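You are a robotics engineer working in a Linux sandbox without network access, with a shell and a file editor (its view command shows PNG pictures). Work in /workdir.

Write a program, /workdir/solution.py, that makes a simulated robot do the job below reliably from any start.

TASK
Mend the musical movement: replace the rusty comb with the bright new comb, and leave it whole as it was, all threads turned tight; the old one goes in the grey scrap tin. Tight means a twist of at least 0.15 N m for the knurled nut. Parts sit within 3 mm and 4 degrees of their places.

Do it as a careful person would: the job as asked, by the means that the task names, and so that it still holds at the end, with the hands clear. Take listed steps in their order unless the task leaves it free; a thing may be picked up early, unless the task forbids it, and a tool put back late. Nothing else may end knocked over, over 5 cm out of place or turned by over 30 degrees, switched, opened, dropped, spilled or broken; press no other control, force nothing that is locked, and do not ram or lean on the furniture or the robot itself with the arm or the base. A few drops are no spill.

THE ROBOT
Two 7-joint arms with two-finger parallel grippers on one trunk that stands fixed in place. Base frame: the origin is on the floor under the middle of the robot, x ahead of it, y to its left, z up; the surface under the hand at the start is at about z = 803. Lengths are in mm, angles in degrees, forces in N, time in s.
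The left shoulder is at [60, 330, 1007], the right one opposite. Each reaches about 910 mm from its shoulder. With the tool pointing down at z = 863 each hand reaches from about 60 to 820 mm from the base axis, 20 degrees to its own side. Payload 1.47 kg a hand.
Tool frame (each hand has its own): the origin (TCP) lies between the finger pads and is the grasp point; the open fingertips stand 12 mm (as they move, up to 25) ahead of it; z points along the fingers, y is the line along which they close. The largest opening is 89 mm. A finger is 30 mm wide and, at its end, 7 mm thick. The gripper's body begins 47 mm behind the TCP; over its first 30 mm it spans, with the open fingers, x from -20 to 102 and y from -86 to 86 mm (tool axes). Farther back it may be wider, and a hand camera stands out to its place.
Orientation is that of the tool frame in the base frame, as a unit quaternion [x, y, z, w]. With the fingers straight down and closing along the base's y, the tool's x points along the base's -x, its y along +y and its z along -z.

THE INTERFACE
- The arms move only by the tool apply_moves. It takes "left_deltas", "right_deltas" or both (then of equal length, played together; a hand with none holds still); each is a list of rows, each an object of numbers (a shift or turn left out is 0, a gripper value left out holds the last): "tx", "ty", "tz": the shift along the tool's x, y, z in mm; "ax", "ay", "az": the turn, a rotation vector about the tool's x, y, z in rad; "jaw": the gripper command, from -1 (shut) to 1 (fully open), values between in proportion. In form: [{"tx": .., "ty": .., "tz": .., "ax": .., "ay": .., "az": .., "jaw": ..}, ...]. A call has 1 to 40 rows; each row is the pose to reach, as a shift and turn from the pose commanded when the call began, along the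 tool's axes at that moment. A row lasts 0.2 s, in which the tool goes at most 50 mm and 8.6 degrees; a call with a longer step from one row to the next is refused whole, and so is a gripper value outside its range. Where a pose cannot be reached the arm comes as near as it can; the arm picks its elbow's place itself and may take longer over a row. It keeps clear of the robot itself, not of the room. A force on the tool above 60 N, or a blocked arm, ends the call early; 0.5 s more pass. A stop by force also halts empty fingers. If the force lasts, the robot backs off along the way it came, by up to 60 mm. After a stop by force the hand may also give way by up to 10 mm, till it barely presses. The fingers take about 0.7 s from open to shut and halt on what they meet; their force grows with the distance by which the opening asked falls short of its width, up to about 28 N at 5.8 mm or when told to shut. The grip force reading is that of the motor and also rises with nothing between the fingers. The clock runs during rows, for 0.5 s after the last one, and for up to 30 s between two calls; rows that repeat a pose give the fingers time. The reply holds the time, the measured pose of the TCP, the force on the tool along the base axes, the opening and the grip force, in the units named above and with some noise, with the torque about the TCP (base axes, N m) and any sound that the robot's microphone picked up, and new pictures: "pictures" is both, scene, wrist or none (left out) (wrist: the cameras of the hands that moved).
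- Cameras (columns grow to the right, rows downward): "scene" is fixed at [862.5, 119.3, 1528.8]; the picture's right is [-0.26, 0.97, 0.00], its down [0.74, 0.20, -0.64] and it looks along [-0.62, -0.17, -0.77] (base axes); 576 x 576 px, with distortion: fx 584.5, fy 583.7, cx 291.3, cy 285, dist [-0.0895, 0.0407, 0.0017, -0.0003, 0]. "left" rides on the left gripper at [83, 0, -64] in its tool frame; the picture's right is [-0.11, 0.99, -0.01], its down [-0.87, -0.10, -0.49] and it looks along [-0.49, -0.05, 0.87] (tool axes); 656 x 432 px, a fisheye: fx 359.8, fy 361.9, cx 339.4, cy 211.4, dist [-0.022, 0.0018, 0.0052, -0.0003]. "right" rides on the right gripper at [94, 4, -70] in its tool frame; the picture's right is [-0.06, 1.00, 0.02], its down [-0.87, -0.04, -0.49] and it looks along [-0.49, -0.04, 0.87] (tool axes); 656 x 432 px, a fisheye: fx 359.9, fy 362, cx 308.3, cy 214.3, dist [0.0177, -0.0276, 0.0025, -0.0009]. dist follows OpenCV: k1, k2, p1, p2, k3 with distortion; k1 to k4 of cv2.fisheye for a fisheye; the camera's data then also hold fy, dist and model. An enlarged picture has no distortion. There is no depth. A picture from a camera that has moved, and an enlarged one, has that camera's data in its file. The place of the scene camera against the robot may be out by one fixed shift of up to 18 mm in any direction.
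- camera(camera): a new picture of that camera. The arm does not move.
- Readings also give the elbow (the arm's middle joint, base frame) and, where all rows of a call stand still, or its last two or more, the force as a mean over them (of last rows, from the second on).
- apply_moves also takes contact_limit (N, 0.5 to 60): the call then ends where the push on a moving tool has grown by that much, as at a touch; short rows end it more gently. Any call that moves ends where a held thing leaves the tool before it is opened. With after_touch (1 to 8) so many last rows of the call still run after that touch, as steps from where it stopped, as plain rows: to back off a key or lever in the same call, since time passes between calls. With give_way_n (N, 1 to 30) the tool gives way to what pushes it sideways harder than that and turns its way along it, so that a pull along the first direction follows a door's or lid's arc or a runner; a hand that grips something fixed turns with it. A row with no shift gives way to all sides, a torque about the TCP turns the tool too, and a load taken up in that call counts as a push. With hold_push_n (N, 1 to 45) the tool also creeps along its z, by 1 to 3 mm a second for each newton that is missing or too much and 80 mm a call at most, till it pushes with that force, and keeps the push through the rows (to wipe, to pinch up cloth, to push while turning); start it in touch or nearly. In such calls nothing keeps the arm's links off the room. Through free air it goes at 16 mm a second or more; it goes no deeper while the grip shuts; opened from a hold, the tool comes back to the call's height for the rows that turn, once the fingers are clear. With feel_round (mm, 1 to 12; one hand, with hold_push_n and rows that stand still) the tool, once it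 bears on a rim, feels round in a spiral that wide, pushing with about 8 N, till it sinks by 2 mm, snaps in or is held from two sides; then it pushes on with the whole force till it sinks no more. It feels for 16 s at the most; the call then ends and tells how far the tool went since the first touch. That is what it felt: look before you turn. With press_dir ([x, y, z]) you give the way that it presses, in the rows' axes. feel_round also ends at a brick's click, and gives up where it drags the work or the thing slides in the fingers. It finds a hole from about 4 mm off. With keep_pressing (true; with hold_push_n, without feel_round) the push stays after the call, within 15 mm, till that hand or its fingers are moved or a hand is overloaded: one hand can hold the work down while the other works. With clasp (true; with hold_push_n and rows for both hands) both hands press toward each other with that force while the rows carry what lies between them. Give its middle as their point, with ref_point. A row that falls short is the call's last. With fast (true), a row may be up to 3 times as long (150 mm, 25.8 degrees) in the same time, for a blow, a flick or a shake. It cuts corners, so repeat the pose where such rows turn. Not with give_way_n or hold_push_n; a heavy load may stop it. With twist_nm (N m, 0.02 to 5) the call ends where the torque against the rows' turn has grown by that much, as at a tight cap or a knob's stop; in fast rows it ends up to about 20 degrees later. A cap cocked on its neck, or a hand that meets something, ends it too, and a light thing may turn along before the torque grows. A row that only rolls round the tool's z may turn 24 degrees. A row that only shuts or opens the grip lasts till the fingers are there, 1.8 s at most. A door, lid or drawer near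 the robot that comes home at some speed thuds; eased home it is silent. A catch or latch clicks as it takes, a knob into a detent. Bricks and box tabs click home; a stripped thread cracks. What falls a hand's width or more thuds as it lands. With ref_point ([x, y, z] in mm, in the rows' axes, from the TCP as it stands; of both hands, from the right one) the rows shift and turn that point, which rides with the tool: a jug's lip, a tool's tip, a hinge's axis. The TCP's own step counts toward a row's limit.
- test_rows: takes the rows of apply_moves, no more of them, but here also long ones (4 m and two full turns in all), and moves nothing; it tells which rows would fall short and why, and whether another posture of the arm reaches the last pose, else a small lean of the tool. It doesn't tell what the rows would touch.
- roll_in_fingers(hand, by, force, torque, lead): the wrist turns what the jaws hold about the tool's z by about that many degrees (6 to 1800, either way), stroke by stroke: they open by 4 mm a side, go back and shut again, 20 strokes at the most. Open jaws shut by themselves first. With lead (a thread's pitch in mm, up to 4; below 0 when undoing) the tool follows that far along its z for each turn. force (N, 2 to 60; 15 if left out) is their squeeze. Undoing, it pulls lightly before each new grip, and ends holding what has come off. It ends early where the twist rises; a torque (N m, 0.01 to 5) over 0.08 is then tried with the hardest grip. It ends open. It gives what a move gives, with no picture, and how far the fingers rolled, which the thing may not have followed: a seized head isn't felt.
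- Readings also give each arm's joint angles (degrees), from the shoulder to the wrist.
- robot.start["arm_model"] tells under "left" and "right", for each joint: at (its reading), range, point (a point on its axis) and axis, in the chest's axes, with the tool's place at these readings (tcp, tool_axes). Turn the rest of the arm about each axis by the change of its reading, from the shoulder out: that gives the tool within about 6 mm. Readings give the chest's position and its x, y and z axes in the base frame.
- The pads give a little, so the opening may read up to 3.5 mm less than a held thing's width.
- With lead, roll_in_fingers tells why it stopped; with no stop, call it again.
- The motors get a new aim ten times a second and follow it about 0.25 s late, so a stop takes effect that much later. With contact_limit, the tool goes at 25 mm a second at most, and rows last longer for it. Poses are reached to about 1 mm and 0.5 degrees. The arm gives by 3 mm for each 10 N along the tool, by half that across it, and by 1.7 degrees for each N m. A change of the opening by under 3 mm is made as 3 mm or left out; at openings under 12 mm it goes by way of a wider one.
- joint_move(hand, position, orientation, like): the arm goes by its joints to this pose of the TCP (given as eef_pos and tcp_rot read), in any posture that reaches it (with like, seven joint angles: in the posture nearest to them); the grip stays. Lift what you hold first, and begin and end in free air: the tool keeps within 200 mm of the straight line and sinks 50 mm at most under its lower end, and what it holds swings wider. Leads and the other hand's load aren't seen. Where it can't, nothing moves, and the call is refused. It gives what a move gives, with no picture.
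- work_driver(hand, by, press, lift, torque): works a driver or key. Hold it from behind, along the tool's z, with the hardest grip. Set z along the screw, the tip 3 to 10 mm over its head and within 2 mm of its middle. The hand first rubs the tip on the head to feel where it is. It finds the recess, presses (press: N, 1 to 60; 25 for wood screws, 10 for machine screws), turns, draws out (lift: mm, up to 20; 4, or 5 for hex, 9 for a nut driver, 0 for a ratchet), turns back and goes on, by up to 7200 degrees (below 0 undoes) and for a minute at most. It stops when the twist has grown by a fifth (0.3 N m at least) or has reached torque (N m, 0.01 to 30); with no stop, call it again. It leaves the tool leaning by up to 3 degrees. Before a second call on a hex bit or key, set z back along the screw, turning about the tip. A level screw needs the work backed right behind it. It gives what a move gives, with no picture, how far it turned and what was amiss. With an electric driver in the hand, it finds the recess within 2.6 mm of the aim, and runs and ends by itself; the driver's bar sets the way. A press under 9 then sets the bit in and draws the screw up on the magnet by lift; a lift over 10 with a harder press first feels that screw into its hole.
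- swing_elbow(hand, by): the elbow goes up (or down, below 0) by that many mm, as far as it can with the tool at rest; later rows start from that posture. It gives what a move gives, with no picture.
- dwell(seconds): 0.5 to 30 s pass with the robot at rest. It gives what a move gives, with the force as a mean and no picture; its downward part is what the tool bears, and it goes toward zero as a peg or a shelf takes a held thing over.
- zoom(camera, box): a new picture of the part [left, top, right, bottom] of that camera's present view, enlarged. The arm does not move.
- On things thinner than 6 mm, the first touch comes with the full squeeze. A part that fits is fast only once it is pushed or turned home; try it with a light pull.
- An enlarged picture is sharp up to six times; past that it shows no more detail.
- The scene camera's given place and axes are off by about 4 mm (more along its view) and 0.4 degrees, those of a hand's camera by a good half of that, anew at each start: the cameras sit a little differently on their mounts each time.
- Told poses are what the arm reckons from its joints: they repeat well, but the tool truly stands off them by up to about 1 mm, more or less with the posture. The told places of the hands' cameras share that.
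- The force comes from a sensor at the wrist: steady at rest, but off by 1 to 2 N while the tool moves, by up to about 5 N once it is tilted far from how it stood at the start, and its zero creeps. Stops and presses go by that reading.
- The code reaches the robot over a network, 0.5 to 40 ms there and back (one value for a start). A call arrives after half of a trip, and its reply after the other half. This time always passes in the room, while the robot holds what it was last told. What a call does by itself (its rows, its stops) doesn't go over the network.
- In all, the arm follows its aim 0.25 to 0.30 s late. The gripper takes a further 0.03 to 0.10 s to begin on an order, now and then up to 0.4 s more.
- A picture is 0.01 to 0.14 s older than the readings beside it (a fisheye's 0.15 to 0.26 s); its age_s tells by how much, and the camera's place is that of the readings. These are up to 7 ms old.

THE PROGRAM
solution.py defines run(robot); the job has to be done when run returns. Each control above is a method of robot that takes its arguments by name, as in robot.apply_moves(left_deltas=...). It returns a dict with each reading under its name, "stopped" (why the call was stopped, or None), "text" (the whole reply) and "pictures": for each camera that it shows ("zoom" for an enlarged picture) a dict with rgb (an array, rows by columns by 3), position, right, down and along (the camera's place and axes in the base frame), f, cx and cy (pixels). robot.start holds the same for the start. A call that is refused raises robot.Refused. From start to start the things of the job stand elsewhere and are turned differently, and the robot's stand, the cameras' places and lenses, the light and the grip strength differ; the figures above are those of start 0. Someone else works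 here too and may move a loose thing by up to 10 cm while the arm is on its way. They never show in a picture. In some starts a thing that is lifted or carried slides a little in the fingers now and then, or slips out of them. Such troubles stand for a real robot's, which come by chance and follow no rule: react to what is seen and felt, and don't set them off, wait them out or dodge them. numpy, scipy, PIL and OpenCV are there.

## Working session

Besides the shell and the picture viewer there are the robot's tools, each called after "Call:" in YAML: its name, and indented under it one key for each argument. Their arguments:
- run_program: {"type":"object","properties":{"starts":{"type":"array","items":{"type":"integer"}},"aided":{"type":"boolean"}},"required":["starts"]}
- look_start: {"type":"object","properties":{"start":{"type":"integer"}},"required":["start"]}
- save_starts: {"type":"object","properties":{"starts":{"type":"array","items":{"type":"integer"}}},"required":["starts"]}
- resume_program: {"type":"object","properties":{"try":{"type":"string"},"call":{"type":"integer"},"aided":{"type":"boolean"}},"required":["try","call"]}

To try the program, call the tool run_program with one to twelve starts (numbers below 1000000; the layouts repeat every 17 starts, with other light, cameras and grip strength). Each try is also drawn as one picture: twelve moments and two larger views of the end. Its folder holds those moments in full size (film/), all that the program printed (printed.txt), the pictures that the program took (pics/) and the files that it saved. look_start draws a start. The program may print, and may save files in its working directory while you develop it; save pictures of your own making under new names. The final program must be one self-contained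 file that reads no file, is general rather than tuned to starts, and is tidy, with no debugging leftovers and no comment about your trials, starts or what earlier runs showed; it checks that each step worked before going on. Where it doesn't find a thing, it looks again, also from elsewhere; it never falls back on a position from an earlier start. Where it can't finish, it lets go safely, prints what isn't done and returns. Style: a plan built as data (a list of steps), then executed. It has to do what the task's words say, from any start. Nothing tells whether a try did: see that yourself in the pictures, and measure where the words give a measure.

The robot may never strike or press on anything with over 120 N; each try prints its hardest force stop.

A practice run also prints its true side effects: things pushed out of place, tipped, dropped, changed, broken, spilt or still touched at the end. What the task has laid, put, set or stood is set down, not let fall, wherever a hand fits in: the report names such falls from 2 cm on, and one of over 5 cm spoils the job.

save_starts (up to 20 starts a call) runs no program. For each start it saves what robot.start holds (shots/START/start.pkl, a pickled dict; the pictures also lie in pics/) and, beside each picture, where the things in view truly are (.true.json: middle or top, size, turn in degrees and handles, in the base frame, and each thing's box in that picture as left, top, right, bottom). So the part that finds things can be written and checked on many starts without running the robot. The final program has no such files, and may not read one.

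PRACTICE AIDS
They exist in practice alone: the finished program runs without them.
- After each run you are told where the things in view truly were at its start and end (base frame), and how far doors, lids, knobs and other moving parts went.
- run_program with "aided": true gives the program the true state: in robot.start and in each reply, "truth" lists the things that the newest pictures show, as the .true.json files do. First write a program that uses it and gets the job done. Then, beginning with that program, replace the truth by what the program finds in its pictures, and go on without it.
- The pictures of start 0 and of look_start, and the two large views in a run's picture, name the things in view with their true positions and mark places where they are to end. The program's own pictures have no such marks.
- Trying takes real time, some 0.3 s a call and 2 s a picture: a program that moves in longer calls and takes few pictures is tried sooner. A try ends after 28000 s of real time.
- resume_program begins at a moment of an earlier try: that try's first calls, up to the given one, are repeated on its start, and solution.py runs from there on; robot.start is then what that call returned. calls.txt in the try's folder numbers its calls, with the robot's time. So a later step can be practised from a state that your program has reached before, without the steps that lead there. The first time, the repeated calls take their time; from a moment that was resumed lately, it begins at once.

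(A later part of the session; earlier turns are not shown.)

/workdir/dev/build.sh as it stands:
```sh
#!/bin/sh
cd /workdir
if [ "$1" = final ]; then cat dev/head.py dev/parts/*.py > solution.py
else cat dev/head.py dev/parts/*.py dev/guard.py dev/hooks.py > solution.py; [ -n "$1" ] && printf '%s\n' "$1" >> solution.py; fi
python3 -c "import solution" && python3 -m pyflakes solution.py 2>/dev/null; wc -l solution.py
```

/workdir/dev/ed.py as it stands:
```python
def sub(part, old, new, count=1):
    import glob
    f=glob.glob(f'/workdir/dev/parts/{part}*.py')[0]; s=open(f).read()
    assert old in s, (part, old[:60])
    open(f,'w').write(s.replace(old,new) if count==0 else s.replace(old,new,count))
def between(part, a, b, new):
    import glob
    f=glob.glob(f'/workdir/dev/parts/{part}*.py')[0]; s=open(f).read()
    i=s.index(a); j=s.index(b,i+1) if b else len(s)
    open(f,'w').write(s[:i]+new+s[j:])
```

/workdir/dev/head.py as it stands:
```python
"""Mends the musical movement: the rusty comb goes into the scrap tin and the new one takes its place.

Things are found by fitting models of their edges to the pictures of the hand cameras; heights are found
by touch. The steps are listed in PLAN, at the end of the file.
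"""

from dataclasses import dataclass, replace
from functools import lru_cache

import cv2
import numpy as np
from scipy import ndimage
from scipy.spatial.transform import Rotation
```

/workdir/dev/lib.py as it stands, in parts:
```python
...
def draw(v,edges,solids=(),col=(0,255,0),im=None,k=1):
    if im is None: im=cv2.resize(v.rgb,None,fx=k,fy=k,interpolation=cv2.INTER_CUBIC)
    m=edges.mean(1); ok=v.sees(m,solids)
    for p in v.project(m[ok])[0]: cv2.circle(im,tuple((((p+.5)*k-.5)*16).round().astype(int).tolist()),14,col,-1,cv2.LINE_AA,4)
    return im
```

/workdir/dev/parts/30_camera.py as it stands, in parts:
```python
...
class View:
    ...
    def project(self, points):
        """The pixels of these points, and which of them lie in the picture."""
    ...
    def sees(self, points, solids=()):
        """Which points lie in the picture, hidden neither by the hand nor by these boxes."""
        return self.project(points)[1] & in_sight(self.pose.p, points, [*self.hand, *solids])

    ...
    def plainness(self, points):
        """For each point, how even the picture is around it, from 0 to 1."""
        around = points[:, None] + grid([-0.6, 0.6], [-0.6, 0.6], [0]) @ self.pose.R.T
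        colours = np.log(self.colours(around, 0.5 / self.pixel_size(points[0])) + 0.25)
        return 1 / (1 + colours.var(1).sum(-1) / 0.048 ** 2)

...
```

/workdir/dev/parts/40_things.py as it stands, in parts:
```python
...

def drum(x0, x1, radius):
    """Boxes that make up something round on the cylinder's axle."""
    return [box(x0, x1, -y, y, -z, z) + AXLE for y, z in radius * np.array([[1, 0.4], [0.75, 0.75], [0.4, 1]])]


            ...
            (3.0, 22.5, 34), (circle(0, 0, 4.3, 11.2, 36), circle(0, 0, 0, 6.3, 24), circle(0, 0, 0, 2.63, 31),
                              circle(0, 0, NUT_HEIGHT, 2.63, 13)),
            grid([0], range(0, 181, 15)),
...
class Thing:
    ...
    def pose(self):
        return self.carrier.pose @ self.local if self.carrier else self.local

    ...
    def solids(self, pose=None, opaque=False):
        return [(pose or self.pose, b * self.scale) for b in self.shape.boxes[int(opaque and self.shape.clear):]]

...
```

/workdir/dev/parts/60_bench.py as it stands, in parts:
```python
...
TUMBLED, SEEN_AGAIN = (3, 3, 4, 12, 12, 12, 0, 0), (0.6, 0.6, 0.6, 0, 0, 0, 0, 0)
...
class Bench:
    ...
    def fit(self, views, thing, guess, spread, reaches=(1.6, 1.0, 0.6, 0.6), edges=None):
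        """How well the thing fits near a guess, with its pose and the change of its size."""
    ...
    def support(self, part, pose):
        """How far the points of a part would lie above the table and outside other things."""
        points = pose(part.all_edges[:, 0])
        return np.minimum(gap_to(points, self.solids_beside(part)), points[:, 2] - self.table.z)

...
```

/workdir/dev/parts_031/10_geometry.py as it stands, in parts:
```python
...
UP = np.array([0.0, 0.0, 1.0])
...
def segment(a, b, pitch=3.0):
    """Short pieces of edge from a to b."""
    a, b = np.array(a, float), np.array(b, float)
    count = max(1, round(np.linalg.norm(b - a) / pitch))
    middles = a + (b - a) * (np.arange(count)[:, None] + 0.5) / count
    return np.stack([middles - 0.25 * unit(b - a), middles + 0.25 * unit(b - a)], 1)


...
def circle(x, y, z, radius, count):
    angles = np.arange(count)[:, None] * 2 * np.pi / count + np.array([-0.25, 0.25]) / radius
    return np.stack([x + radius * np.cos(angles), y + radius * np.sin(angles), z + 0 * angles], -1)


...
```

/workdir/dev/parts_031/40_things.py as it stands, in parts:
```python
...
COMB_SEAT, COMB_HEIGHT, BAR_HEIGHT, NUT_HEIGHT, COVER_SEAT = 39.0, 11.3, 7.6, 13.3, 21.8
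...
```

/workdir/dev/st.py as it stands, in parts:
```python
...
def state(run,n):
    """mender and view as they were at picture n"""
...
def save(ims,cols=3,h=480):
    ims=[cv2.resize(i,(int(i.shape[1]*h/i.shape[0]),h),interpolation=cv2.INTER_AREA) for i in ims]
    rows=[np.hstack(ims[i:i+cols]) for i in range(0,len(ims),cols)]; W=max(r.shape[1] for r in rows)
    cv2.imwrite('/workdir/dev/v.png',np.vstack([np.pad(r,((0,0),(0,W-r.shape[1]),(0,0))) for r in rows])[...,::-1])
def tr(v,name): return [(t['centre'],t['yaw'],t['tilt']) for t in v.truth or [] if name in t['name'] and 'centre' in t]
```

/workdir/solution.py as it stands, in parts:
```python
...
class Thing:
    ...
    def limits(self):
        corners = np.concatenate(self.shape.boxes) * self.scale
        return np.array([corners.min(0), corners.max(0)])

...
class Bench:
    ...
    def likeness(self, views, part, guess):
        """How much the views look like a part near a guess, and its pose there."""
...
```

View /workdir/dev/v.png

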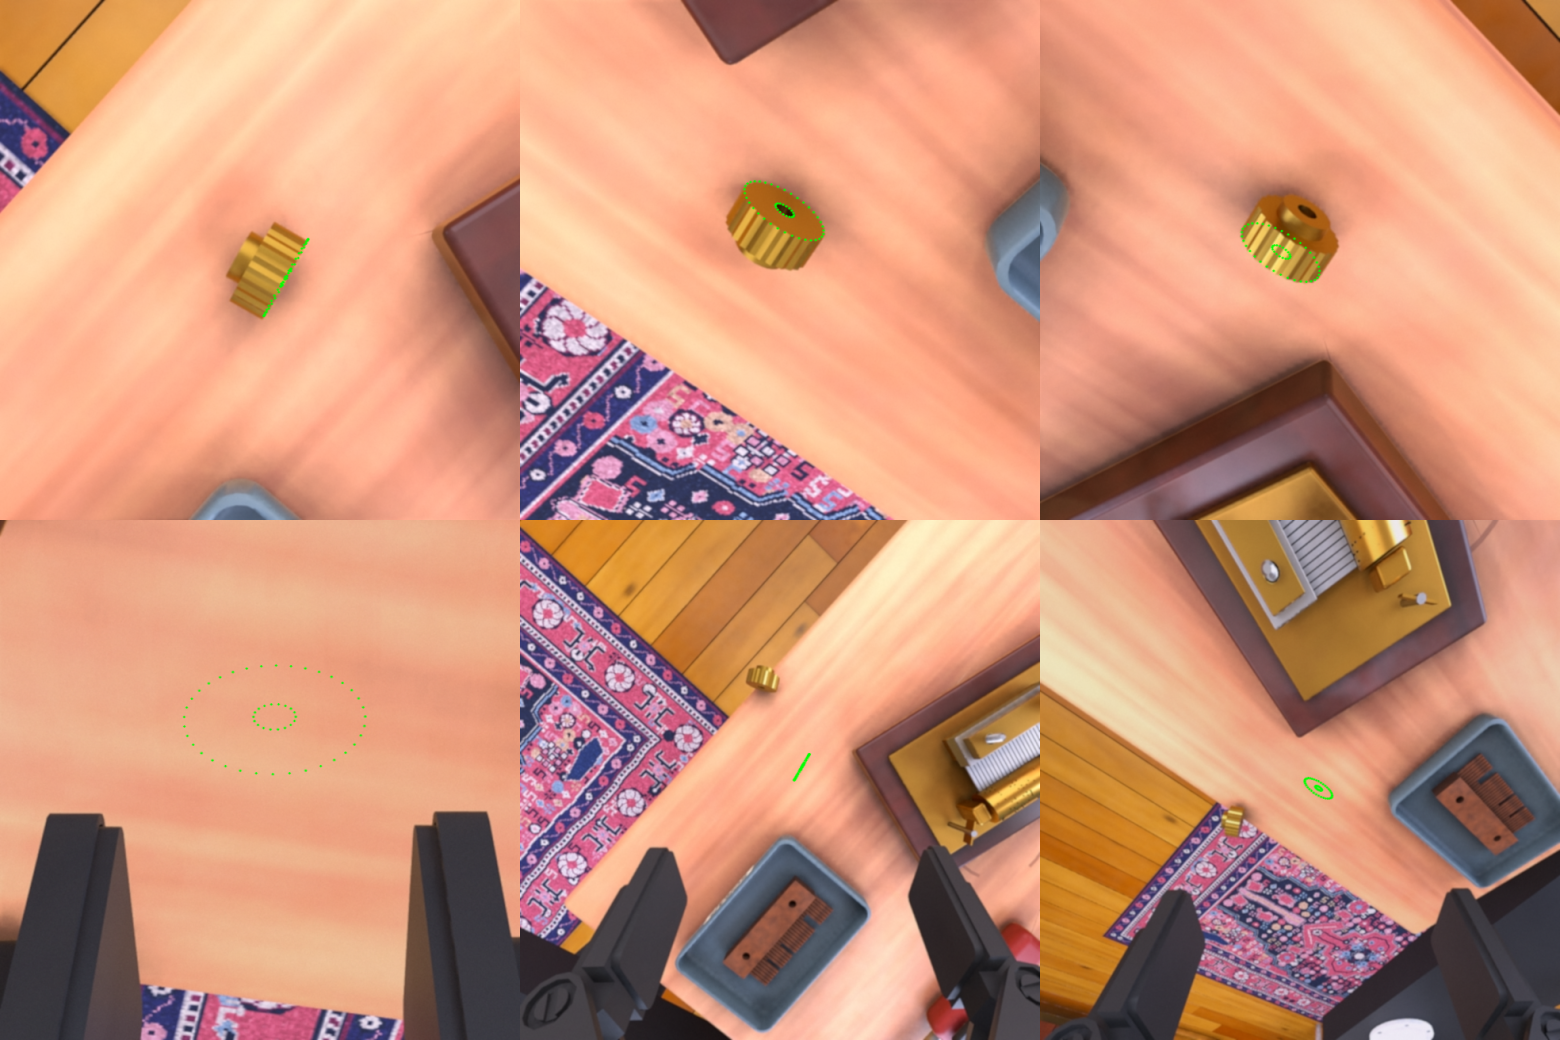

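```bash
cd /workdir/dev; grep -E "^ *(5[6-9][0-9]|6[0-9][0-9]) " ../runs/039_start216/log.txt | grep -v "see movement" | cut -c1-200 | head -14; grep -E "^ *(29[0-9]|3[0-9][0-9]) " ../runs/039_start210/log.txt | grep -v "see movement" | cut -c1-200 | head -6; ls ../runs/039_start216/rec | tr '\n' ' ' | tail -c 400; ls ../runs/039_start210/rec | tr '\n' ' ' | tail -c 500; cat parts/30_camera.py
```

```text
570   see first nut True r100 best 0.76 up -1.00  L[138, -41, 13, 19, 1, -179] (584.0 -1.6 804.6 y-97.5 t0.8) hue -1.27  ERR -0.2 -1.1 13.6 y58 T180
579   see first nut True r28 best 0.71 up -1.00  L[139, -41, 13, 19, 0, -180] (584.1 -1.8 804.7 y-97.0 t0.1) hue -1.27  ERR -0.4 -1.1 13.7 y58 T180
579   any ('left', 'w 22.6 cost 180 block 0 way 0 lee 1.0', '(567.6 0.3 817.0 y-6.9 t60.0)', [584, 601]) cpu 186
585   see first nut closer 0.63 (582.7 -1.3 804.7 y-97.0 t0.1) hue -1.29  ERR -0.4 0.7 13.7 y58 T180
594   grip first nut left 22.8 w 22.6 roll 26 tilt 60 stretch 381 dz -0.5
602   lower first nut 1.1 (563.8 -8.5 802.5 y111.6 t89.9) up -0.00 tool tilt 30
616   see first nut True r100 best 0.59 up 1.00  L[208, 13, 0, 5, 0, 0] (601.5 -88.9 791.2 y-111.3 t0.0) hue -0.63  ERR -86.9 17.8 5.2 y138 T90
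625   see first nut False r28 best 0.50 up 1.00  L[208, 13, 0, 5, 0, 0] (601.5 -88.9 791.2 y-111.3 t0.0) hue -0.64  ERR -88.6 4.7 5.2 y138 T90
634   see first nut True r100 best 0.64 up 0.02  L[152, -55, 11, -133, 0, 89] (565.2 -8.2 802.7 y111.2 t89.0) hue -1.12  ERR 1.6 5.0 16.7 y0 T90
643   see first nut False r28 best 0.44 up 0.02  L[152, -55, 11, -133, 0, 89] (565.2 -8.2 802.7 y111.2 t89.0) hue -0.75  ERR 0.7 5.2 16.7 y0 T90
652   see first nut True r100 best 0.60 up 0.94  L[203, 13, 3, 89, 2, 21] (603.5 -84.2 793.8 y-27.6 t20.6) hue -0.65  ERR -84.8 -6.6 7.8 y-139 T90
661   see first nut False r28 best 0.50 up 0.94  L[203, 13, 3, 89, 2, 21] (603.5 -84.2 793.8 y-27.6 t20.6) hue -0.65  ERR -85.0 1.7 7.8 y-139 T90
673   see first nut True r100 best 0.61 up 0.05  L[153, -53, 11, -133, 0, 87] (564.6 -8.7 801.9 y110.6 t87.2) hue -0.97  ERR -4.4 4.2 15.9 y-0 T90
685   see first nut False r28 best 0.47 up 0.05  L[153, -53, 11, -133, 0, 87] (564.6 -8.7 801.9 y110.6 t87.2) hue -1.02  ERR 0.6 6.0 15.9 y-0 T90
291   see rusty comb True 0.76 (568.9 115.2 836.1 y-158.0 t0.0) hue -0.66 local (0.0 -0.0 0.0 y0.0 t0.0) ERR -1.3 0.1 -0.9 y-0 T0
296   grip rusty comb left 21.2 w 21.2 roll 45 tilt 0 stretch 488 dz -0.0
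297   see rusty comb closer 0.69 (569.2 115.1 836.1 y-158.3 t0.9) hue -0.61 inhand (1.1 0.2 29.3 y-179.7 t1.0) ERR -1.1 -0.0 -0.9 y-0 T0
299 DROP rusty comb at local [ 20. -23.  83.]
302 TROUBLE the rusty comb slipped out of the fingers
313   see rusty comb False r100 best 0.46 up 1.00  L[20, -22, 110, -1, -1, 0] (550.5 106.5 908.9 y-159.0 t0.7) hue -1.07  ERR 4.5 4.1 85.9 y11 T65
579.pkl 585.pkl 610.pkl 613.pkl 616.pkl 619.pkl 622.pkl 625.pkl 628.pkl 631.pkl 634.pkl 637.pkl 640.pkl 643.pkl 646.pkl 649.pkl 652.pkl 655.pkl 658.pkl 661.pkl 667.pkl 670.pkl 673.pkl 679.pkl 682.pkl 685.pkl 689.pkl 692.pkl 695.pkl 698.pkl 701.pkl 704.pkl 707.pkl 710.pkl 713.pkl 716.pkl 719.pkl 722.pkl 728.pkl 731.pkl 734.pkl 737.pkl 740.pkl 743.pkl 749.pkl 752.pkl 755.pkl 761.pkl 764.pkl 767.pkl pkl 035.pkl 038.pkl 045.pkl 053.pkl 056.pkl 113.pkl 121.pkl 124.pkl 174.pkl 184.pkl 187.pkl 190.pkl 193.pkl 196.pkl 199.pkl 202.pkl 224.pkl 227.pkl 230.pkl 233.pkl 236.pkl 239.pkl 242.pkl 256.pkl 259.pkl 262.pkl 265.pkl 268.pkl 271.pkl 274.pkl 278.pkl 286.pkl 288.pkl 291.pkl 297.pkl 307.pkl 310.pkl 313.pkl 316.pkl 319.pkl 322.pkl 328.pkl 331.pkl 334.pkl 340.pkl 343.pkl 346.pkl 350.pkl 353.pkl 356.pkl 359.pkl 362.pkl 365.pkl 368.pkl 371.pkl 374.pkl 380.pkl 383.pkl 386.pkl 392.pkl 395.pkl 398.pkl 

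# ----------------------------------------------------------------- pictures

class View:
    """A picture with the place and the lens of its camera."""

    def __init__(self, picture, shift=(0, 0, 0), hand=()):
        self.picture, self.rgb, self.hand = picture, picture["rgb"], list(hand)
        axes = np.transpose([picture[k] for k in ("right", "down", "along")])
        self.pose = Pose(np.add(picture["position"], shift), Rotation.from_matrix(axes).as_matrix())
        self.size = np.array(self.rgb.shape[1::-1])
        self.shade = cv2.GaussianBlur(self.rgb.astype(np.float32), (0, 0), 0.8) / float(np.median(self.rgb) + 5)

    def project(self, points):
        """The pixels of these points, and which of them lie in the picture."""
        lens = self.picture
        local = self.pose.inverse()(points)
        flat = local[..., :2] / np.maximum(local[..., 2:], 1e-3)
        r = np.linalg.norm(flat, axis=-1, keepdims=True) + 1e-9
        inside, k = local[..., 2] > 5, lens.get("dist")
        if lens.get("model") == "fisheye":
            t = np.arctan(r)
            flat = flat * t / r * np.polyval([*k[3::-1], 1], t * t)
            inside &= t[..., 0] < 1.0
        elif k is not None:
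            x, y, s = flat[..., :1], flat[..., 1:], r * r
            skew = np.concatenate([2 * k[2] * x * y + k[3] * (s + 2 * x * x),
                                   2 * k[3] * x * y + k[2] * (s + 2 * y * y)], -1)
            flat = flat * np.polyval([k[4], k[1], k[0], 1], s) + skew
            inside &= r[..., 0] < 1.0
        pixels = flat * [lens["f"], lens.get("fy", lens["f"])] + [lens["cx"], lens["cy"]]
        return np.clip(pixels, -1e4, 1e4), inside & np.all((pixels >= 2) & (pixels <= self.size - 3), -1)

    def sees(self, points, solids=()):
        """Which points lie in the picture, hidden neither by the hand nor by these boxes."""
        return self.project(points)[1] & in_sight(self.pose.p, points, [*self.hand, *solids])

    def pixel_size(self, point):
        return np.linalg.norm(point - self.pose.p) / self.picture["f"]

    def colours(self, points, blur=0.0):
        """The colours at a table of points, as shares of the picture's brightness."""
        image = cv2.GaussianBlur(self.shade, (0, 0), blur) if blur > 0.5 else self.shade
        pixels = self.project(points)[0].astype(np.float32)
        return cv2.remap(image, pixels, None, cv2.INTER_LINEAR, borderMode=cv2.BORDER_REPLICATE)

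    def plainness(self, points):
        """For each point, how even the picture is around it, from 0 to 1."""
        around = points[:, None] + grid([-0.6, 0.6], [-0.6, 0.6], [0]) @ self.pose.R.T
        colours = np.log(self.colours(around, 0.5 / self.pixel_size(points[0])) + 0.25)
        return 1 / (1 + colours.var(1).sum(-1) / 0.048 ** 2)

    def edges_near(self, edges, reach):
        """For each piece of edge: the spot of the picture's edge beside it, its normal and its clearness."""
        ends = self.project(edges)[0]
        normal = unit(ends[:, 1] - ends[:, 0])[:, ::-1] * [1, -1]
        steps = np.arange(-np.ceil(reach) - 1.5, np.ceil(reach) + 1.6, 0.5)
        profile = 0
        for share in (-0.7, 0, 0.7):
            middle = ends.mean(1) + share * (ends[:, 1] - ends[:, 0])
            probes = (middle[:, None] + steps[:, None] * normal[:, None]).astype(np.float32)
            profile = profile + cv2.remap(self.shade, probes, None, cv2.INTER_CUBIC,
                                          borderMode=cv2.BORDER_REPLICATE) / 3
        slope = np.linalg.norm((profile[:, 2:] - profile[:, :-2]) / (profile.mean(1, keepdims=True) + 0.25), axis=-1)
        before, here, after, steps = slope[:, :-2], slope[:, 1:-1], slope[:, 2:], steps[2:-2]
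        peaks = here * ((here >= before) & (here > after))
        best = np.arange(len(edges)), np.argmax(np.sqrt(peaks) * np.exp(-0.5 * (steps / reach) ** 2), 1)
        fine = 0.25 * (after[best] - before[best]) / np.maximum(2 * here[best] - before[best] - after[best], 1e-6)
        spots = ends.mean(1) + (steps[best[1]] + np.clip(fine, -0.5, 0.5))[:, None] * normal
        return spots, normal, peaks[best] ** 2 / (peaks[best] ** 2 + 0.05 ** 2)


def fit_edges(sights, spread, reaches, solids=lambda values: (), strict=False):
    """Finds the values with which a model's edges lie on those of the pictures.

    sights(values) lists views with their edges, solids(values) what may hide them; spread tells
    how far from zero each value may well be. Gives the values and the share of edges that fit;
    if strict, the edges that run across count as much in it as those that run along.
    """
    spread = np.array(spread, float)
    values = np.zeros(len(spread))
    for reach in reaches:
        targets = []
        for index, (view, edges) in enumerate(sights(values * spread)):
            seen = view.sees(edges.mean(1), solids(values * spread))
            if seen.sum() >= 0.2 * len(edges):
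                size = view.pixel_size(edges.mean((0, 1)))
                targets.append((index, seen, max(0.7, 0.25 / size),
                                *view.edges_near(edges[seen], max(reach / size, 2 * reach, 1.5))))
        if not targets:
            return values * spread, 0.0

        def misses(trial):
            now = sights(trial * spread)
            return np.concatenate([np.sum((now[i][0].project(now[i][1][seen].mean(1))[0] - spots) * normal, 1) / slack
                                   for i, seen, slack, spots, normal, _ in targets])

        clear, miss = np.concatenate([t[-1] for t in targets]), misses(values)
        slopes = np.transpose([(misses(values + 0.02 * d) - miss) / 0.02 for d in np.eye(len(values))])
        change = np.zeros(len(values))
        for width in (6, 3, 2, 1, 1):
            weighted = slopes.T * clear / (1 + ((miss + slopes @ change) / (1.5 * width)) ** 2) ** 2
            change = -np.linalg.solve(weighted @ slopes + 4 * np.eye(len(values)), weighted @ miss + 4 * values)
        values = values + change
    normals = np.concatenate([t[-2] for t in targets])
    rarity = np.sum(normals @ np.linalg.pinv(normals.T @ normals) * normals, 1)
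    return values * spread, np.average(clear * np.exp(-0.25 * misses(values) ** 2), weights=rarity if strict else None)


def match_edges(view, edges, guess, radius, yaws, cell, count=1):
    """The best shifts and turns, in the plane of the guess, for edges that lie in level layers."""
    steps = int(radius / cell) + 1
    margin = int(np.linalg.norm(edges[..., :2], axis=-1).max() / cell) + 2
    axis = np.arange(-steps - margin, steps + margin + 1) * cell
    heights, layer_of = np.unique(edges[:, 0, 2].round(2), return_inverse=True)
    ways, layers = np.arange(16) * 2 * np.pi / 16, []
    for z in heights:
        points = guess(grid(axis, axis, [z])).reshape(len(axis), len(axis), 3)
        flat = np.log(view.colours(points, 0.5 * cell / view.pixel_size(guess.p)) + 0.25)
        gx, gy = (cv2.Sobel(flat, -1, *order) / 8 for order in ((0, 1), (1, 0)))
        weight = (view.sees(points) / ((gx * gx + gy * gy).sum(-1) + 0.06 ** 2)).astype(np.float32)
        c, s = (cv2.GaussianBlur(g.sum(-1) * weight, (0, 0), 0.7) for g in (gy * gy - gx * gx, -2 * gx * gy))
        layers.append([c * float(np.cos(way)) + s * float(np.sin(way)) for way in ways])
    side = 2 * steps + 1
    best, best_yaw = np.full((side, side), -np.inf), np.zeros((side, side))
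    for yaw in yaws:
        turned = edges @ turn("z", yaw).T
        cells = np.round(turned.mean(1)[:, :2] / cell).astype(int) + margin
        bins = np.round(heading((turned[:, 1] - turned[:, 0]).T) / 180 * len(ways)).astype(int) % len(ways)
        total = np.zeros((side, side), np.float32)
        for (i, j), layer, way in zip(cells, layer_of, bins):
            total += layers[layer][way][i:i + side, j:j + side]
        best_yaw[total > best] = yaw
        best = np.maximum(best, total)
    tops = sorted(np.argwhere(best == ndimage.maximum_filter(best, 5)).tolist(), key=lambda ij: -best[tuple(ij)])
    return [(best[i, j] / len(edges), guess @ level([(i - steps) * cell, (j - steps) * cell, 0], best_yaw[i, j]))
            for i, j in tops[:count]]


def edge_space(views, points, cell, directions):
    """For each direction: how clearly the views show an edge that runs that way through each point."""
    middle, ways, answers = points.mean(0), np.arange(12) * np.pi / 6, []
    for view in views:
        shrink = min(1.0, 5 * view.pixel_size(middle) / cell)
        image = cv2.resize(np.log(view.shade + 0.25), None, fx=shrink, fy=shrink, interpolation=cv2.INTER_AREA)
        gx, gy = (cv2.Sobel(image, -1, *order) / 8 for order in ((1, 0), (0, 1)))
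        c, s, size = (cv2.GaussianBlur(g.sum(-1), (0, 0), 1.0)
                      for g in (gy * gy - gx * gx, -2 * gx * gy, gx * gx + gy * gy))
        u, v = np.clip((view.project(points)[0] + 0.5) * shrink, 0, np.subtract(c.shape[::-1], 1)).astype(int).T
        seen = view.sees(points[::4]).repeat(4)[:len(points)]
        maps = [np.maximum(0, (c * np.cos(way) + s * np.sin(way)) / (size + 0.04 ** 2)) ** 2 for way in ways]
        maps = [np.where(seen, 100 * cv2.dilate(m, np.ones((7, 7)))[v, u], 20).astype(np.uint8) for m in maps]
        slants = heading((view.project(middle + directions)[0] - view.project(middle)[0]).T)
        answers.append([maps[round(slant / 15) % 12] for slant in slants])
    return [np.mean(layers, 0).astype(np.int16) for layers in zip(*answers)]


def match_in_space(views, templates, middle, radius, height, cell, solids):
    """For each template, a list of edges: its best score and where it has it, in a space that stands on the middle."""
    margin = max(np.linalg.norm(edges, axis=-1).max() for edges in templates[::7]) + 2 * cell
    across = np.arange(-radius - margin / 2, radius + margin / 2, cell)
    points = middle + grid(np.arange(-margin, height + margin, 1.5 * cell), across, across)[:, ::-1]
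    directions = unit(np.array([[np.cos(a), np.sin(a), np.tan(b)] for a, b in np.radians(
        np.concatenate([grid(range(0, 180, 15), [0, 25, -25]), grid(range(0, 360, 30), [55]), [[0, 89]]]))]))
    free = (points[:, 2] > middle[2] - cell) & (gap_to(points, solids) > 0.3 * cell)
    space = [layer * free for layer in edge_space(views, points, cell, directions)]
    low, high = np.searchsorted(points[:, 2], [middle[2], middle[2] + height])
    found = []
    for edges in templates:
        shifts = np.round(edges.mean(1) / [cell, cell, 1.5 * cell]).astype(int) @ len(across) ** np.arange(3)
        total = np.zeros(high - low, np.int16)
        for shift, way in zip(shifts, np.abs((edges[:, 1] - edges[:, 0]) @ directions.T).argmax(1)):
            total += space[way][low + shift:high + shift]
        found.append((total.max() / len(edges) / 100, points[low + total.argmax()]))
    return found
```

```bash
cd /workdir/dev; sh build.sh 'CALLS, SECS = 1300, 3600' >/dev/null; cat lib.py | head -30; cat > x.py <<'E'
from st import *
ims=[]
for run,ns,nm in (('039_start216',(637,640,643),'first nut'),('039_start208',(565,568,571),'first nut'),('039_start210',(307,310,313),'rusty comb')):
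    for n in ns:
        m,a,v=state(run,n); t=m.bench.parts[nm]
        ims.append(draw(v,t.pose(t.all_edges)) if 'nut' in nm else v.rgb)
    print(tr(v,nm.split()[1]))
save(ims,3,480)
E
python3 x.py
```

```text
import glob as _g
from rec import *
for _f in ['/workdir/dev/head.py']+sorted(_g.glob('/workdir/dev/parts/*.py')): exec(compile(open(_f).read(),_f,'exec'))
def truths(R):
    T={}
    for r in R:
        for t in r['truth'] or []: T.setdefault(t['name'],t)
    return T
def tool(s,side): return Pose(s[side+'_eef_pos'],Rotation.from_quat(s[side+'_tcp_rot']).as_matrix())
def draw(v,edges,solids=(),col=(0,255,0),im=None,k=1):
    if im is None: im=cv2.resize(v.rgb,None,fx=k,fy=k,interpolation=cv2.INTER_CUBIC)
    m=edges.mean(1); ok=v.sees(m,solids)
    for p in v.project(m[ok])[0]: cv2.circle(im,tuple((((p+.5)*k-.5)*16).round().astype(int).tolist()),14,col,-1,cv2.LINE_AA,4)
    return im
[([673.0, 139.0, 856.0], 167.0, 0), ([570.0, -6.0, 803.0], 111.0, 90)]
[([621.0, -202.0, 861.0], -123.0, 0), ([540.0, -27.0, 806.0], 107.0, 90)]
[([373.0, 141.0, 803.0], -92.0, 0), ([556.0, 91.0, 844.0], -170.0, 65)]
```

View /workdir/dev/v.png

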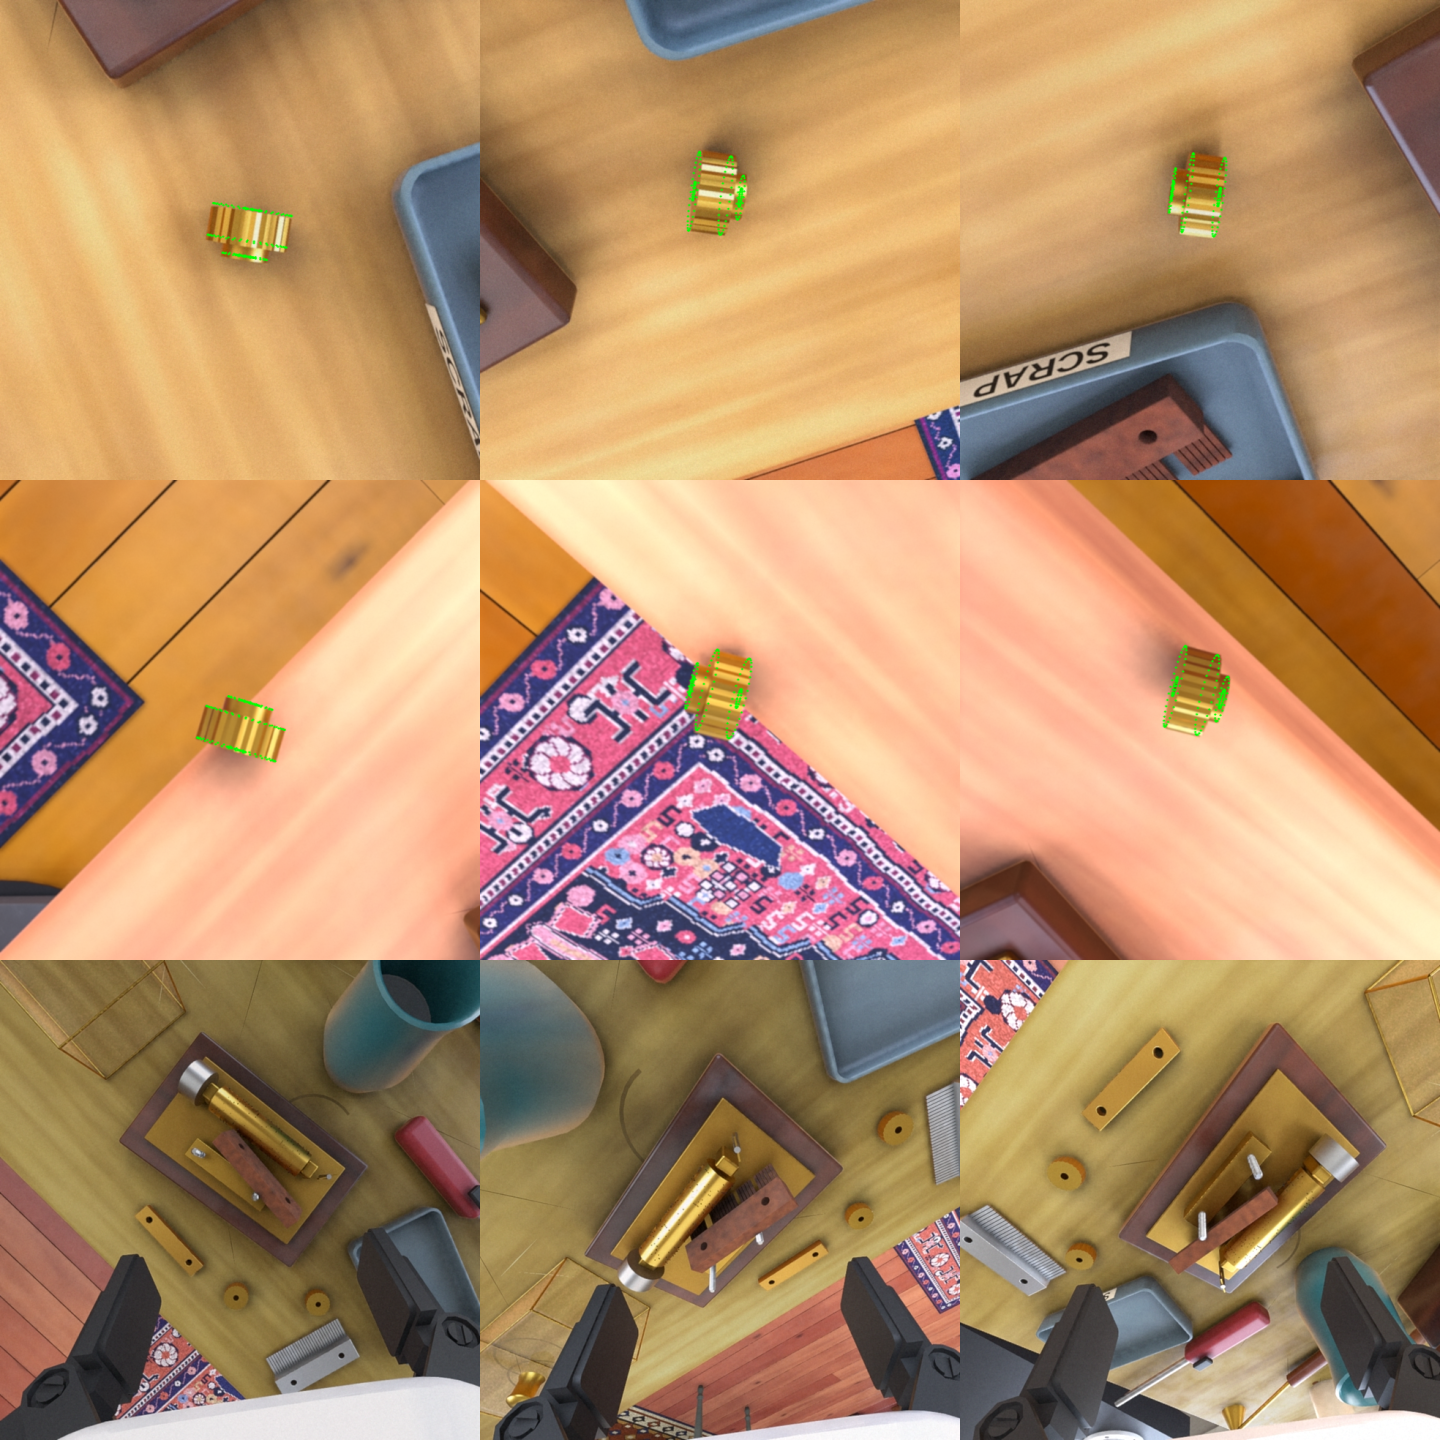

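```bash
cd /workdir/dev; cat parts/10_geometry.py | sed -n '60,145p'; grep -n "def facing" -A14 parts/35_arm.py; for r in $(ls -d ../runs/0[23]*); do [ -d $r/rec ] && echo -n "$(basename $r):$(grep -c ' r28 ' $r/log.txt) "; done; grep -n "recognise_tumbled" -B2 -A12 hooks.py | head -50
```

```text
    def distance_to(self, other):
        return np.linalg.norm(self.p - other.p)

    def spin(self):
        """A tool's orientation as a yaw while pointing down, followed by a tilt about a level axis."""
        axis = np.cross(-UP, self.R[:, 2])
        tilt = unit(axis) * np.arcsin(min(1.0, np.linalg.norm(axis)))
        return heading(Rotation.from_rotvec(-tilt).apply(self.R[:, 0])), np.degrees(tilt[:2])

    @property
    def yaw(self):
        return heading(self.R[:, 0])

    @property
    def tilt(self):
        """The angle between the z axis and the vertical, whichever way up."""
        return np.degrees(np.arccos(min(1.0, abs(self.R[2, 2]))))


def nudge(values):
    """A small shift and turn, the turn as a rotation vector in degrees."""
    return Pose(values[:3], Rotation.from_rotvec(values[3:6], degrees=True).as_matrix())


def level(p, yaw):
    return Pose(p, turn("z", yaw))


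def downward(p, yaw, lean=0.0):
    """A tool pose with the camera toward yaw and the fingers leaning that way."""
    return Pose(p, turn("z", yaw) @ turn("x", 180) @ turn("y", lean))


def segment(a, b, pitch=3.0):
    """Short pieces of edge from a to b."""
    a, b = np.array(a, float), np.array(b, float)
    count = max(1, round(np.linalg.norm(b - a) / pitch))
    middles = a + (b - a) * (np.arange(count)[:, None] + 0.5) / count
    return np.stack([middles - 0.25 * unit(b - a), middles + 0.25 * unit(b - a)], 1)


def rectangle(x0, x1, y0, y1, z, pitch=3.0, corner=0.0):
    return np.concatenate([segment([x0 + corner, y, z], [x1 - corner, y, z], pitch) for y in (y0, y1)]
                          + [segment([x, y0 + corner, z], [x, y1 - corner, z], pitch * 0.6) for x in (x0, x1)])


def uprights(x, y, height, pitch=3.0):
    return np.concatenate([segment([*corner, 0], [*corner, height], pitch) for corner in grid([-x, x], [-y, y])])


def circle(x, y, z, radius, count):
    angles = np.arange(count)[:, None] * 2 * np.pi / count + np.array([-0.25, 0.25]) / radius
    return np.stack([x + radius * np.cos(angles), y + radius * np.sin(angles), z + 0 * angles], -1)


def box(x0, x1, y0, y1, z0, z1):
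    return np.sort([[x0, y0, z0], [x1, y1, z1]], 0).astype(float)


def lattice(limits, pitch):
    """Points that fill a box."""
    return grid(*(np.linspace(a, b, int(np.ceil((b - a) / pitch)) + 1) for a, b in limits.T))


# A solid is a frame with a box in it.

def gap_to(points, solids):
    """How far points lie outside the nearest solid; below zero within one."""
    gap = np.full(len(points), np.inf)
    for frame, limits in solids:
        beyond = np.abs(frame.inverse()(points) - limits.mean(0)) - np.ptp(limits, axis=0) / 2
        gap = np.minimum(gap, np.maximum.reduce(list(beyond.T)))
    return gap


def in_sight(eye, points, solids):
    """Which points are not hidden from the eye by solids."""
    seen = np.ones(np.shape(points)[:-1], bool)
    for frame, limits in solids:
        origin = frame.inverse()(eye)
        ray = frame.inverse()(points) - origin + 1e-9
        a, b = (limits[0] - origin) / ray, (limits[1] - origin) / ray
        enters, leaves = np.minimum(a, b).max(-1), np.maximum(a, b).min(-1)
        seen &= ~((enters < leaves) & (enters > 0) & ((1 - enters) * np.linalg.norm(ray, axis=-1) > 2.5))
    return seen
122:    def facing(self, point, distance, roll=0, lean=30):
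123-        """The tool pose in which the camera looks at a point; straight down, unless told otherwise."""
124-        tool = downward([0, 0, 0], self.bearing(point) + roll, lean)
125-        return tool.shifted(point - tool(self.lens.pose.p + turn("y", -30) @ UP * distance))
126-
127-    def play(self, poses, opening=None, **options):
128-        """Runs through the poses; tells why the move was stopped, or None."""
129-        for begin in range(0, len(poses), 40):
130-            chunk, rows, turned = poses[begin:begin + 40], [], np.zeros(3)
131-            for pose in chunk:
132-                step = self.aim.inverse() @ pose
133-                short = Rotation.from_matrix(step.R).as_rotvec()
134-                turned = short - 2 * np.pi * unit(short) if np.linalg.norm(short - turned) > np.pi else short
135-                rows.append(dict(zip(ROW_KEYS, np.round(np.r_[step.p, turned], 5).tolist())))
136-            if opening is not None:
020_start154:0 020_start155:0 020_start156:0 020_start157:0 020_start159:0 020_start160:0 020_start161:0 020_start163:0 020_start165:0 020_start166:0 020_start167:0 020_start169:0 021_start170:0 021_start171:0 021_start172:0 021_start173:0 021_start174:0 021_start175:0 021_start176:0 021_start177:0 021_start178:0 021_start179:0 021_start180:0 021_start181:0 023_start179:0 024_start179:0 025_start120:0 025_start129:5 025_start144:7 025_start157:0 025_start160:10 025_start161:8 025_start163:10 025_start173:0 025_start176:2 025_start178:1 026_start182:1 026_start183:0 026_start184:6 026_start185:0 026_start186:1 026_start187:1 026_start188:0 026_start189:2 026_start190:0 026_start191:0 026_start192:0 026_start193:0 028_start194:0 028_start195:0 028_start196:0 028_start197:0 028_start198:0 028_start199:0 028_start200:0 028_start201:0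 028_start202:0 028_start203:0 028_start204:0 028_start205:0 029_start192:0 029_start193:2 029_start200:0 030_start186:4 030_start194:3 030_start195:5 030_start196:3 030_start197:3 030_start198:3 030_start199:6 030_start201:4 030_start202:4 030_start203:3 030_start204:3 030_start205:7 033_start209:0 033_start219:0 034_start209:0 034_start219:1 035_start209:1 036_start209:2 037_start219:4 038_start208:3 039_start208:7 039_start210:4 039_start211:0 039_start213:0 039_start216:14 039_start217:13 28-def _after_tumbled(r, b, views, t, mid, rad, least):
29-    best = f"{max(_LIKE):.2f}"; _LIKE.clear(); _FITS.clear(); _FITS.append(f'r{rad} best {best} up {t.pose.R[2, 2]:.2f} {getattr(t.carrier, "name", "")} L{_loc(b, t)}'); _after_rec(r, b, views[0], t)
30:_wrap(Bench, 'recognise_tumbled', _after_tumbled)
31-_wrap(Room, 'any_grip', lambda r, room, *a: _log('  any', r and (r[0].side, f'w {r[1].width:.1f} cost {r[1].cost:.0f} block {room.blocking(r[1], a[1], a[4]):.0f} way {len(a[1])} lee {a[4]}', _fmt(room.thing.pose @ r[1].tool), [round(c) for c, _ in attitudes(room.thing, r[1], a[3])]), 'cpu', round(_time.process_time())))
32-_wrap(Room, 'any_push', lambda r, room, *a: _log('  push', r and (r[0].side, _fmt(room.bench.movement.pose.inverse() @ room.thing.pose @ r[1].tool), (r[2] @ room.bench.movement.pose.R).round()), 'cpu', round(_time.process_time())))
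33-_wrap(Bench, 'discover', lambda r, b, v, t, z: _log('  discover', t.name, r, _fmt(t.pose) if r else ''))
34-_wrap(Bench, 'measure_movement', lambda r, b, v: (_log('  measure', r, _FITS, b.movement.scale[0], _fmt(b.movement.pose)), _FITS.clear()))
35-_wrap(Arm, 'calibrate', lambda r, a, *x: _log('  lens', a.side, a.lens_error.round(2)))
36-_wrap(Mender, 'pull_tight', lambda r, m, a: _log('  twist', r))
37-_wrap(Mender, 'lower', lambda r, m, a, g, *x: _log('  lower', a.held.name, round(r, 1), _fmt(g), f'up {g.R[2, 2]:.2f} tool tilt {a.pose.tilt:.0f}' if g.R[2, 2] < 0.99 else ''))
38-_wrap(Mender, 'close_on', lambda tool, m, a, t, g: _log('  grip', t.name, a.side, a.opening, f'w {g.width:.1f} roll {a.roll(tool):.0f} tilt {tool.tilt:.0f} stretch {a.stretch(tool):.0f} dz {a.pose.p[2]-tool.p[2]:.1f}'))
39-_look = Arm.look
40-def _look2(self, points=None):
41-    b = _M.bench; _G.toolx = self.pose.R[:, 0]
42-    _G.state = dict(side=self.side, lens_error=self.lens_error, z=b.table.z if b.table else None, lost=[t.name for t in b.things if t.lost],
```

```bash
cd /workdir/dev; cp final_031.py ../solution.py; cp -r parts parts_039; cat > ev.py <<'E'
from st import *
import re,sys,os,glob
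from multiprocessing import Pool
def events(pat,kinds):
    out=[]
    for f in sorted(glob.glob('/workdir/runs/0*/log.txt')):
        run=f.split('/')[-2]
        if not os.path.isdir(f'/workdir/runs/{run}/rec') or not os.path.exists(f'/workdir/runs/{run}/table.pkl'): continue
        recs=sorted(int(x[:-4]) for x in os.listdir(f'/workdir/runs/{run}/rec'))
        for l in open(f):
            m=re.match(r'\s*(\d+)\s+see (.*?) (True|False) (r\d+) best (\S+)',l)
            if m and m[4] in kinds and pat in m[2]:
                n=int(m[1]); ns=[r for r in recs if r<=n][-3:]
                if len(ns)==3: out.append((run,ns,m[2],float(m[5])))
    return out
def setup(run,ns):
    S=[state(run,n) for n in ns]; return S[-1][0],[s[2] for s in S]
def err(v,name,t,pose):
    c=[np.linalg.norm(np.array(x[0])[:2]-pose(t.limits.mean(0))[:2]) for x in tr(v,name.split()[-1])]
    return min(c,default=-1)
def one(e):
    run,ns,name,old=e; m,vs=setup(run,ns); b=m.bench; t=b.parts[name]
    s,p=b.likeness(vs,t,t.pose)
    return f'{run[:3]}_{run[-3:]}:{ns[-1]} {old:.2f}>{s:.2f} t{np.degrees(np.arccos(p.R[2,2])):.0f} e{max(err(v,name,t,p) for v in vs):.0f}'
if __name__=='__main__':
    with Pool(2) as P: print(' | '.join(P.map(one,events(sys.argv[1],['r28']))))
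E
time python3 ev.py nut
```

```text
025_129:129 0.80>0.74 t179 e-1 | 025_129:162 0.75>0.73 t180 e-1 | 025_129:192 0.86>0.88 t0 e0 | 025_129:286 0.77>0.37 t66 e210 | 025_129:317 0.76>0.47 t97 e260 | 025_144:150 0.88>0.87 t1 e0 | 025_144:184 0.86>0.87 t1 e0 | 025_144:410 0.92>0.92 t1 e1 | 025_144:448 0.92>0.92 t0 e0 | 025_161:254 0.87>0.84 t2 e0 | 025_161:284 0.85>0.87 t0 e1 | 025_163:193 0.86>0.85 t0 e0 | 026_182:268 0.83>0.85 t1 e1 | 026_186:126 0.79>0.55 t91 e0 | 026_187:371 0.80>0.82 t1 e1 | 030_186:194 0.87>0.87 t1 e0 | 030_186:227 0.83>0.86 t1 e1 | 030_195:189 0.83>0.84 t2 e1 | 030_195:224 0.82>0.85 t1 e1 | 030_196:341 0.75>0.78 t3 e0 | 030_197:205 0.84>0.85 t1 e1 | 030_197:244 0.81>0.80 t3 e0 | 030_197:459 0.83>0.83 t0 e1 | 030_199:181 0.85>0.86 t0 e1 | 030_199:302 0.73>0.72 t179 e-1 | 030_199:615 0.66>0.70 t178 e0 | 030_199:633 0.66>0.70 t178 e0 | 030_199:667 0.61>0.65 t90 e1 | 030_199:703 0.82>0.84 t0 e1 | 030_201:448 0.77>0.79 t1 e2 | 030_201:485 0.69>0.73 t1 e2 | 030_202:497 0.70>0.67 t89 e1 | 030_202:534 0.81>0.84 t0 e1 | 030_203:402 0.87>0.88 t39 e1 | 030_203:433 0.84>0.86 t1 e2 | 030_205:393 0.65>0.69 t179 e1 | 030_205:426 0.68>0.72 t180 e1 | 030_205:460 0.66>0.68 t90 e0 | 030_205:497 0.84>0.85 t1 e1 | 038_208:145 0.72>0.71 t179 e0 | 038_208:183 0.72>0.70 t179 e0 | 038_208:796 0.31>0.19 t114 e282 | 039_208:208 0.85>0.83 t1 e0 | 039_208:498 0.65>0.65 t179 e1 | 039_208:539 0.70>0.70 t90 e0 | 039_208:571 0.49>0.48 t90 e0 | 039_208:617 0.51>0.51 t90 e0 | 039_210:199 0.65>0.64 t90 e1 | 039_210:239 0.65>0.65 t90 e1 | 039_210:271 0.86>0.85 t1 e1 | 039_216:462 0.84>0.84 t1 e1 | 039_216:497 0.67>0.67 t178 e0 | 039_216:534 0.69>0.67 t179 e1 | 039_216:579 0.71>0.71 t180 e1 | 039_216:625 0.50>0.41 t1 e89 | 039_216:643 0.44>0.39 t88 e1 | 039_216:661 0.50>0.39 t8 e88 | 039_216:685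 0.47>0.47 t88 e1 | 039_216:704 0.49>0.44 t2 e89 | 039_216:722 0.49>0.45 t88 e2 | 039_216:743 0.50>0.42 t0 e131 | 039_216:767 0.49>0.44 t87 e2 | 039_217:138 0.83>0.82 t2 e1
real	0m8.612s
user	0m14.520s
sys	0m1.051s
```

```bash
cd /workdir/dev; cat > e.py <<'E'
from ed import *
sub('40_things','''def drum(''','''def knurl(radius, z0, z1):
    return np.concatenate([segment(foot, foot + UP * (z1 - z0), 3) for foot in circle(0, 0, z0, radius, 24)[:, 0]])


def drum(''')
sub('40_things','''circle(0, 0, NUT_HEIGHT, 2.63, 13)),''','''circle(0, 0, NUT_HEIGHT, 2.63, 13), knurl(11.2, 5.3, NUT_HEIGHT - 1)),''')
E
python3 e.py; sed -i "s/print(' | '.join(P.map(one,events(sys.argv\[1\],\['r28'\]))))/R=P.map(one,events(sys.argv[1],['r28'])); print(' | '.join(r.split(' ',1)[1].replace('0.','.') for r in R if ' t0 ' not in r and ' t1 ' not in r and ' t2 ' not in r or int(r.split('e')[-1])>9)); print('upright',sorted(r.split('>')[1][:4] for r in R if re.search(' t[012] e.$',r)))/" ev.py; python3 ev.py nut
```

```text
.80>.69 t179 e-1 | .75>.69 t179 e-1 | .77>.31 t65 e210 | .76>.40 t98 e260 | .79>.55 t91 e0 | .75>.71 t3 e0 | .73>.68 t179 e-1 | .66>.67 t178 e0 | .66>.66 t177 e0 | .61>.61 t90 e1 | .70>.65 t89 e1 | .87>.85 t39 e1 | .65>.66 t180 e1 | .68>.67 t179 e1 | .66>.64 t90 e0 | .72>.68 t178 e0 | .72>.66 t178 e1 | .31>.14 t116 e282 | .65>.62 t178 e1 | .70>.67 t90 e0 | .49>.51 t90 e0 | .51>.51 t90 e0 | .65>.64 t90 e1 | .65>.65 t90 e1 | .67>.60 t176 e0 | .69>.63 t178 e0 | .71>.68 t179 e1 | .50>.36 t1 e89 | .44>.49 t88 e1 | .50>.38 t6 e88 | .47>.52 t88 e1 | .49>.37 t1 e89 | .49>.51 t88 e1 | .50>.36 t1 e131 | .49>.50 t87 e1 | .83>.75 t3 e1
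upright ['0.68', '0.72', '0.74', '0.77', '0.77', '0.77', '0.78', '0.78', '0.78', '0.78', '0.78', '0.78', '0.79', '0.79', '0.79', '0.79', '0.79', '0.80', '0.80', '0.80', '0.81', '0.81', '0.81', '0.81', '0.82', '0.84', '0.85']
```

```bash
cd /workdir/dev; cat > x.py <<'E'
from ev import *
ims=[]
for run,ns in (('039_start216',(637,640,643)),('039_start216',(679,682,685)),('039_start208',(565,568,571)),('039_start216',(619,622,625)),('039_start208',(492,495,498)),('039_start208',(533,536,539))):
    m,vs=setup(run,ns); b=m.bench; t=b.parts['first nut']
    s,p=b.likeness(vs,t,t.pose); e=t.all_edges
    pts=p(np.concatenate([q for _,q in t.shape.faces])*t.scale)
    print(run,ns[-1],round(s,2),'strict',np.array([b.fit([v],t,p,SEEN_AGAIN,(1,.6),e)[0] for v in vs]),'loose',np.array([b.fit([v],t,p,list(SEEN_AGAIN),(1,.6),e)[0] for v in vs]),'plain',np.array([v.plainness(pts)[v.sees(pts,t.solids(p))].mean() for v in vs]),'sup',b.support(t,p).min().round(1))
    if len(ims)<6:
      for v in vs:
        im=draw(v,p(e),t.solids(p,True),k=3); c=(v.project(p(t.limits.mean(0)))[0]*3).astype(int); ims.append(im[c[1]-200:c[1]+200,c[0]-200:c[0]+200])
save(ims,3,400)
E
python3 x.py
```

```text
039_start216 643 0.49 strict [0.73 0.52 0.66] loose [0.72 0.49 0.68] plain [0.09 0.17 0.07] sup 1.7
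039_start216 685 0.52 strict [0.75 0.57 0.69] loose [0.72 0.56 0.69] plain [0.09 0.16 0.07] sup 0.8
039_start208 571 0.51 strict [0.71 0.61 0.67] loose [0.7  0.61 0.68] plain [0.15 0.06 0.17] sup 0.6
039_start216 625 0.36 strict [0.5 0.4 0.4] loose [0.5 0.4 0.4] plain [0.84 0.82 0.81] sup -5.4
039_start208 498 0.62 strict [0.53 0.54 0.71] loose [0.53 0.54 0.7 ] plain [0.95 0.83 0.69] sup 0.4
039_start208 539 0.67 strict [0.49 0.74 0.73] loose [0.51 0.75 0.73] plain [0.13 0.61 0.3 ] sup 0.7
```

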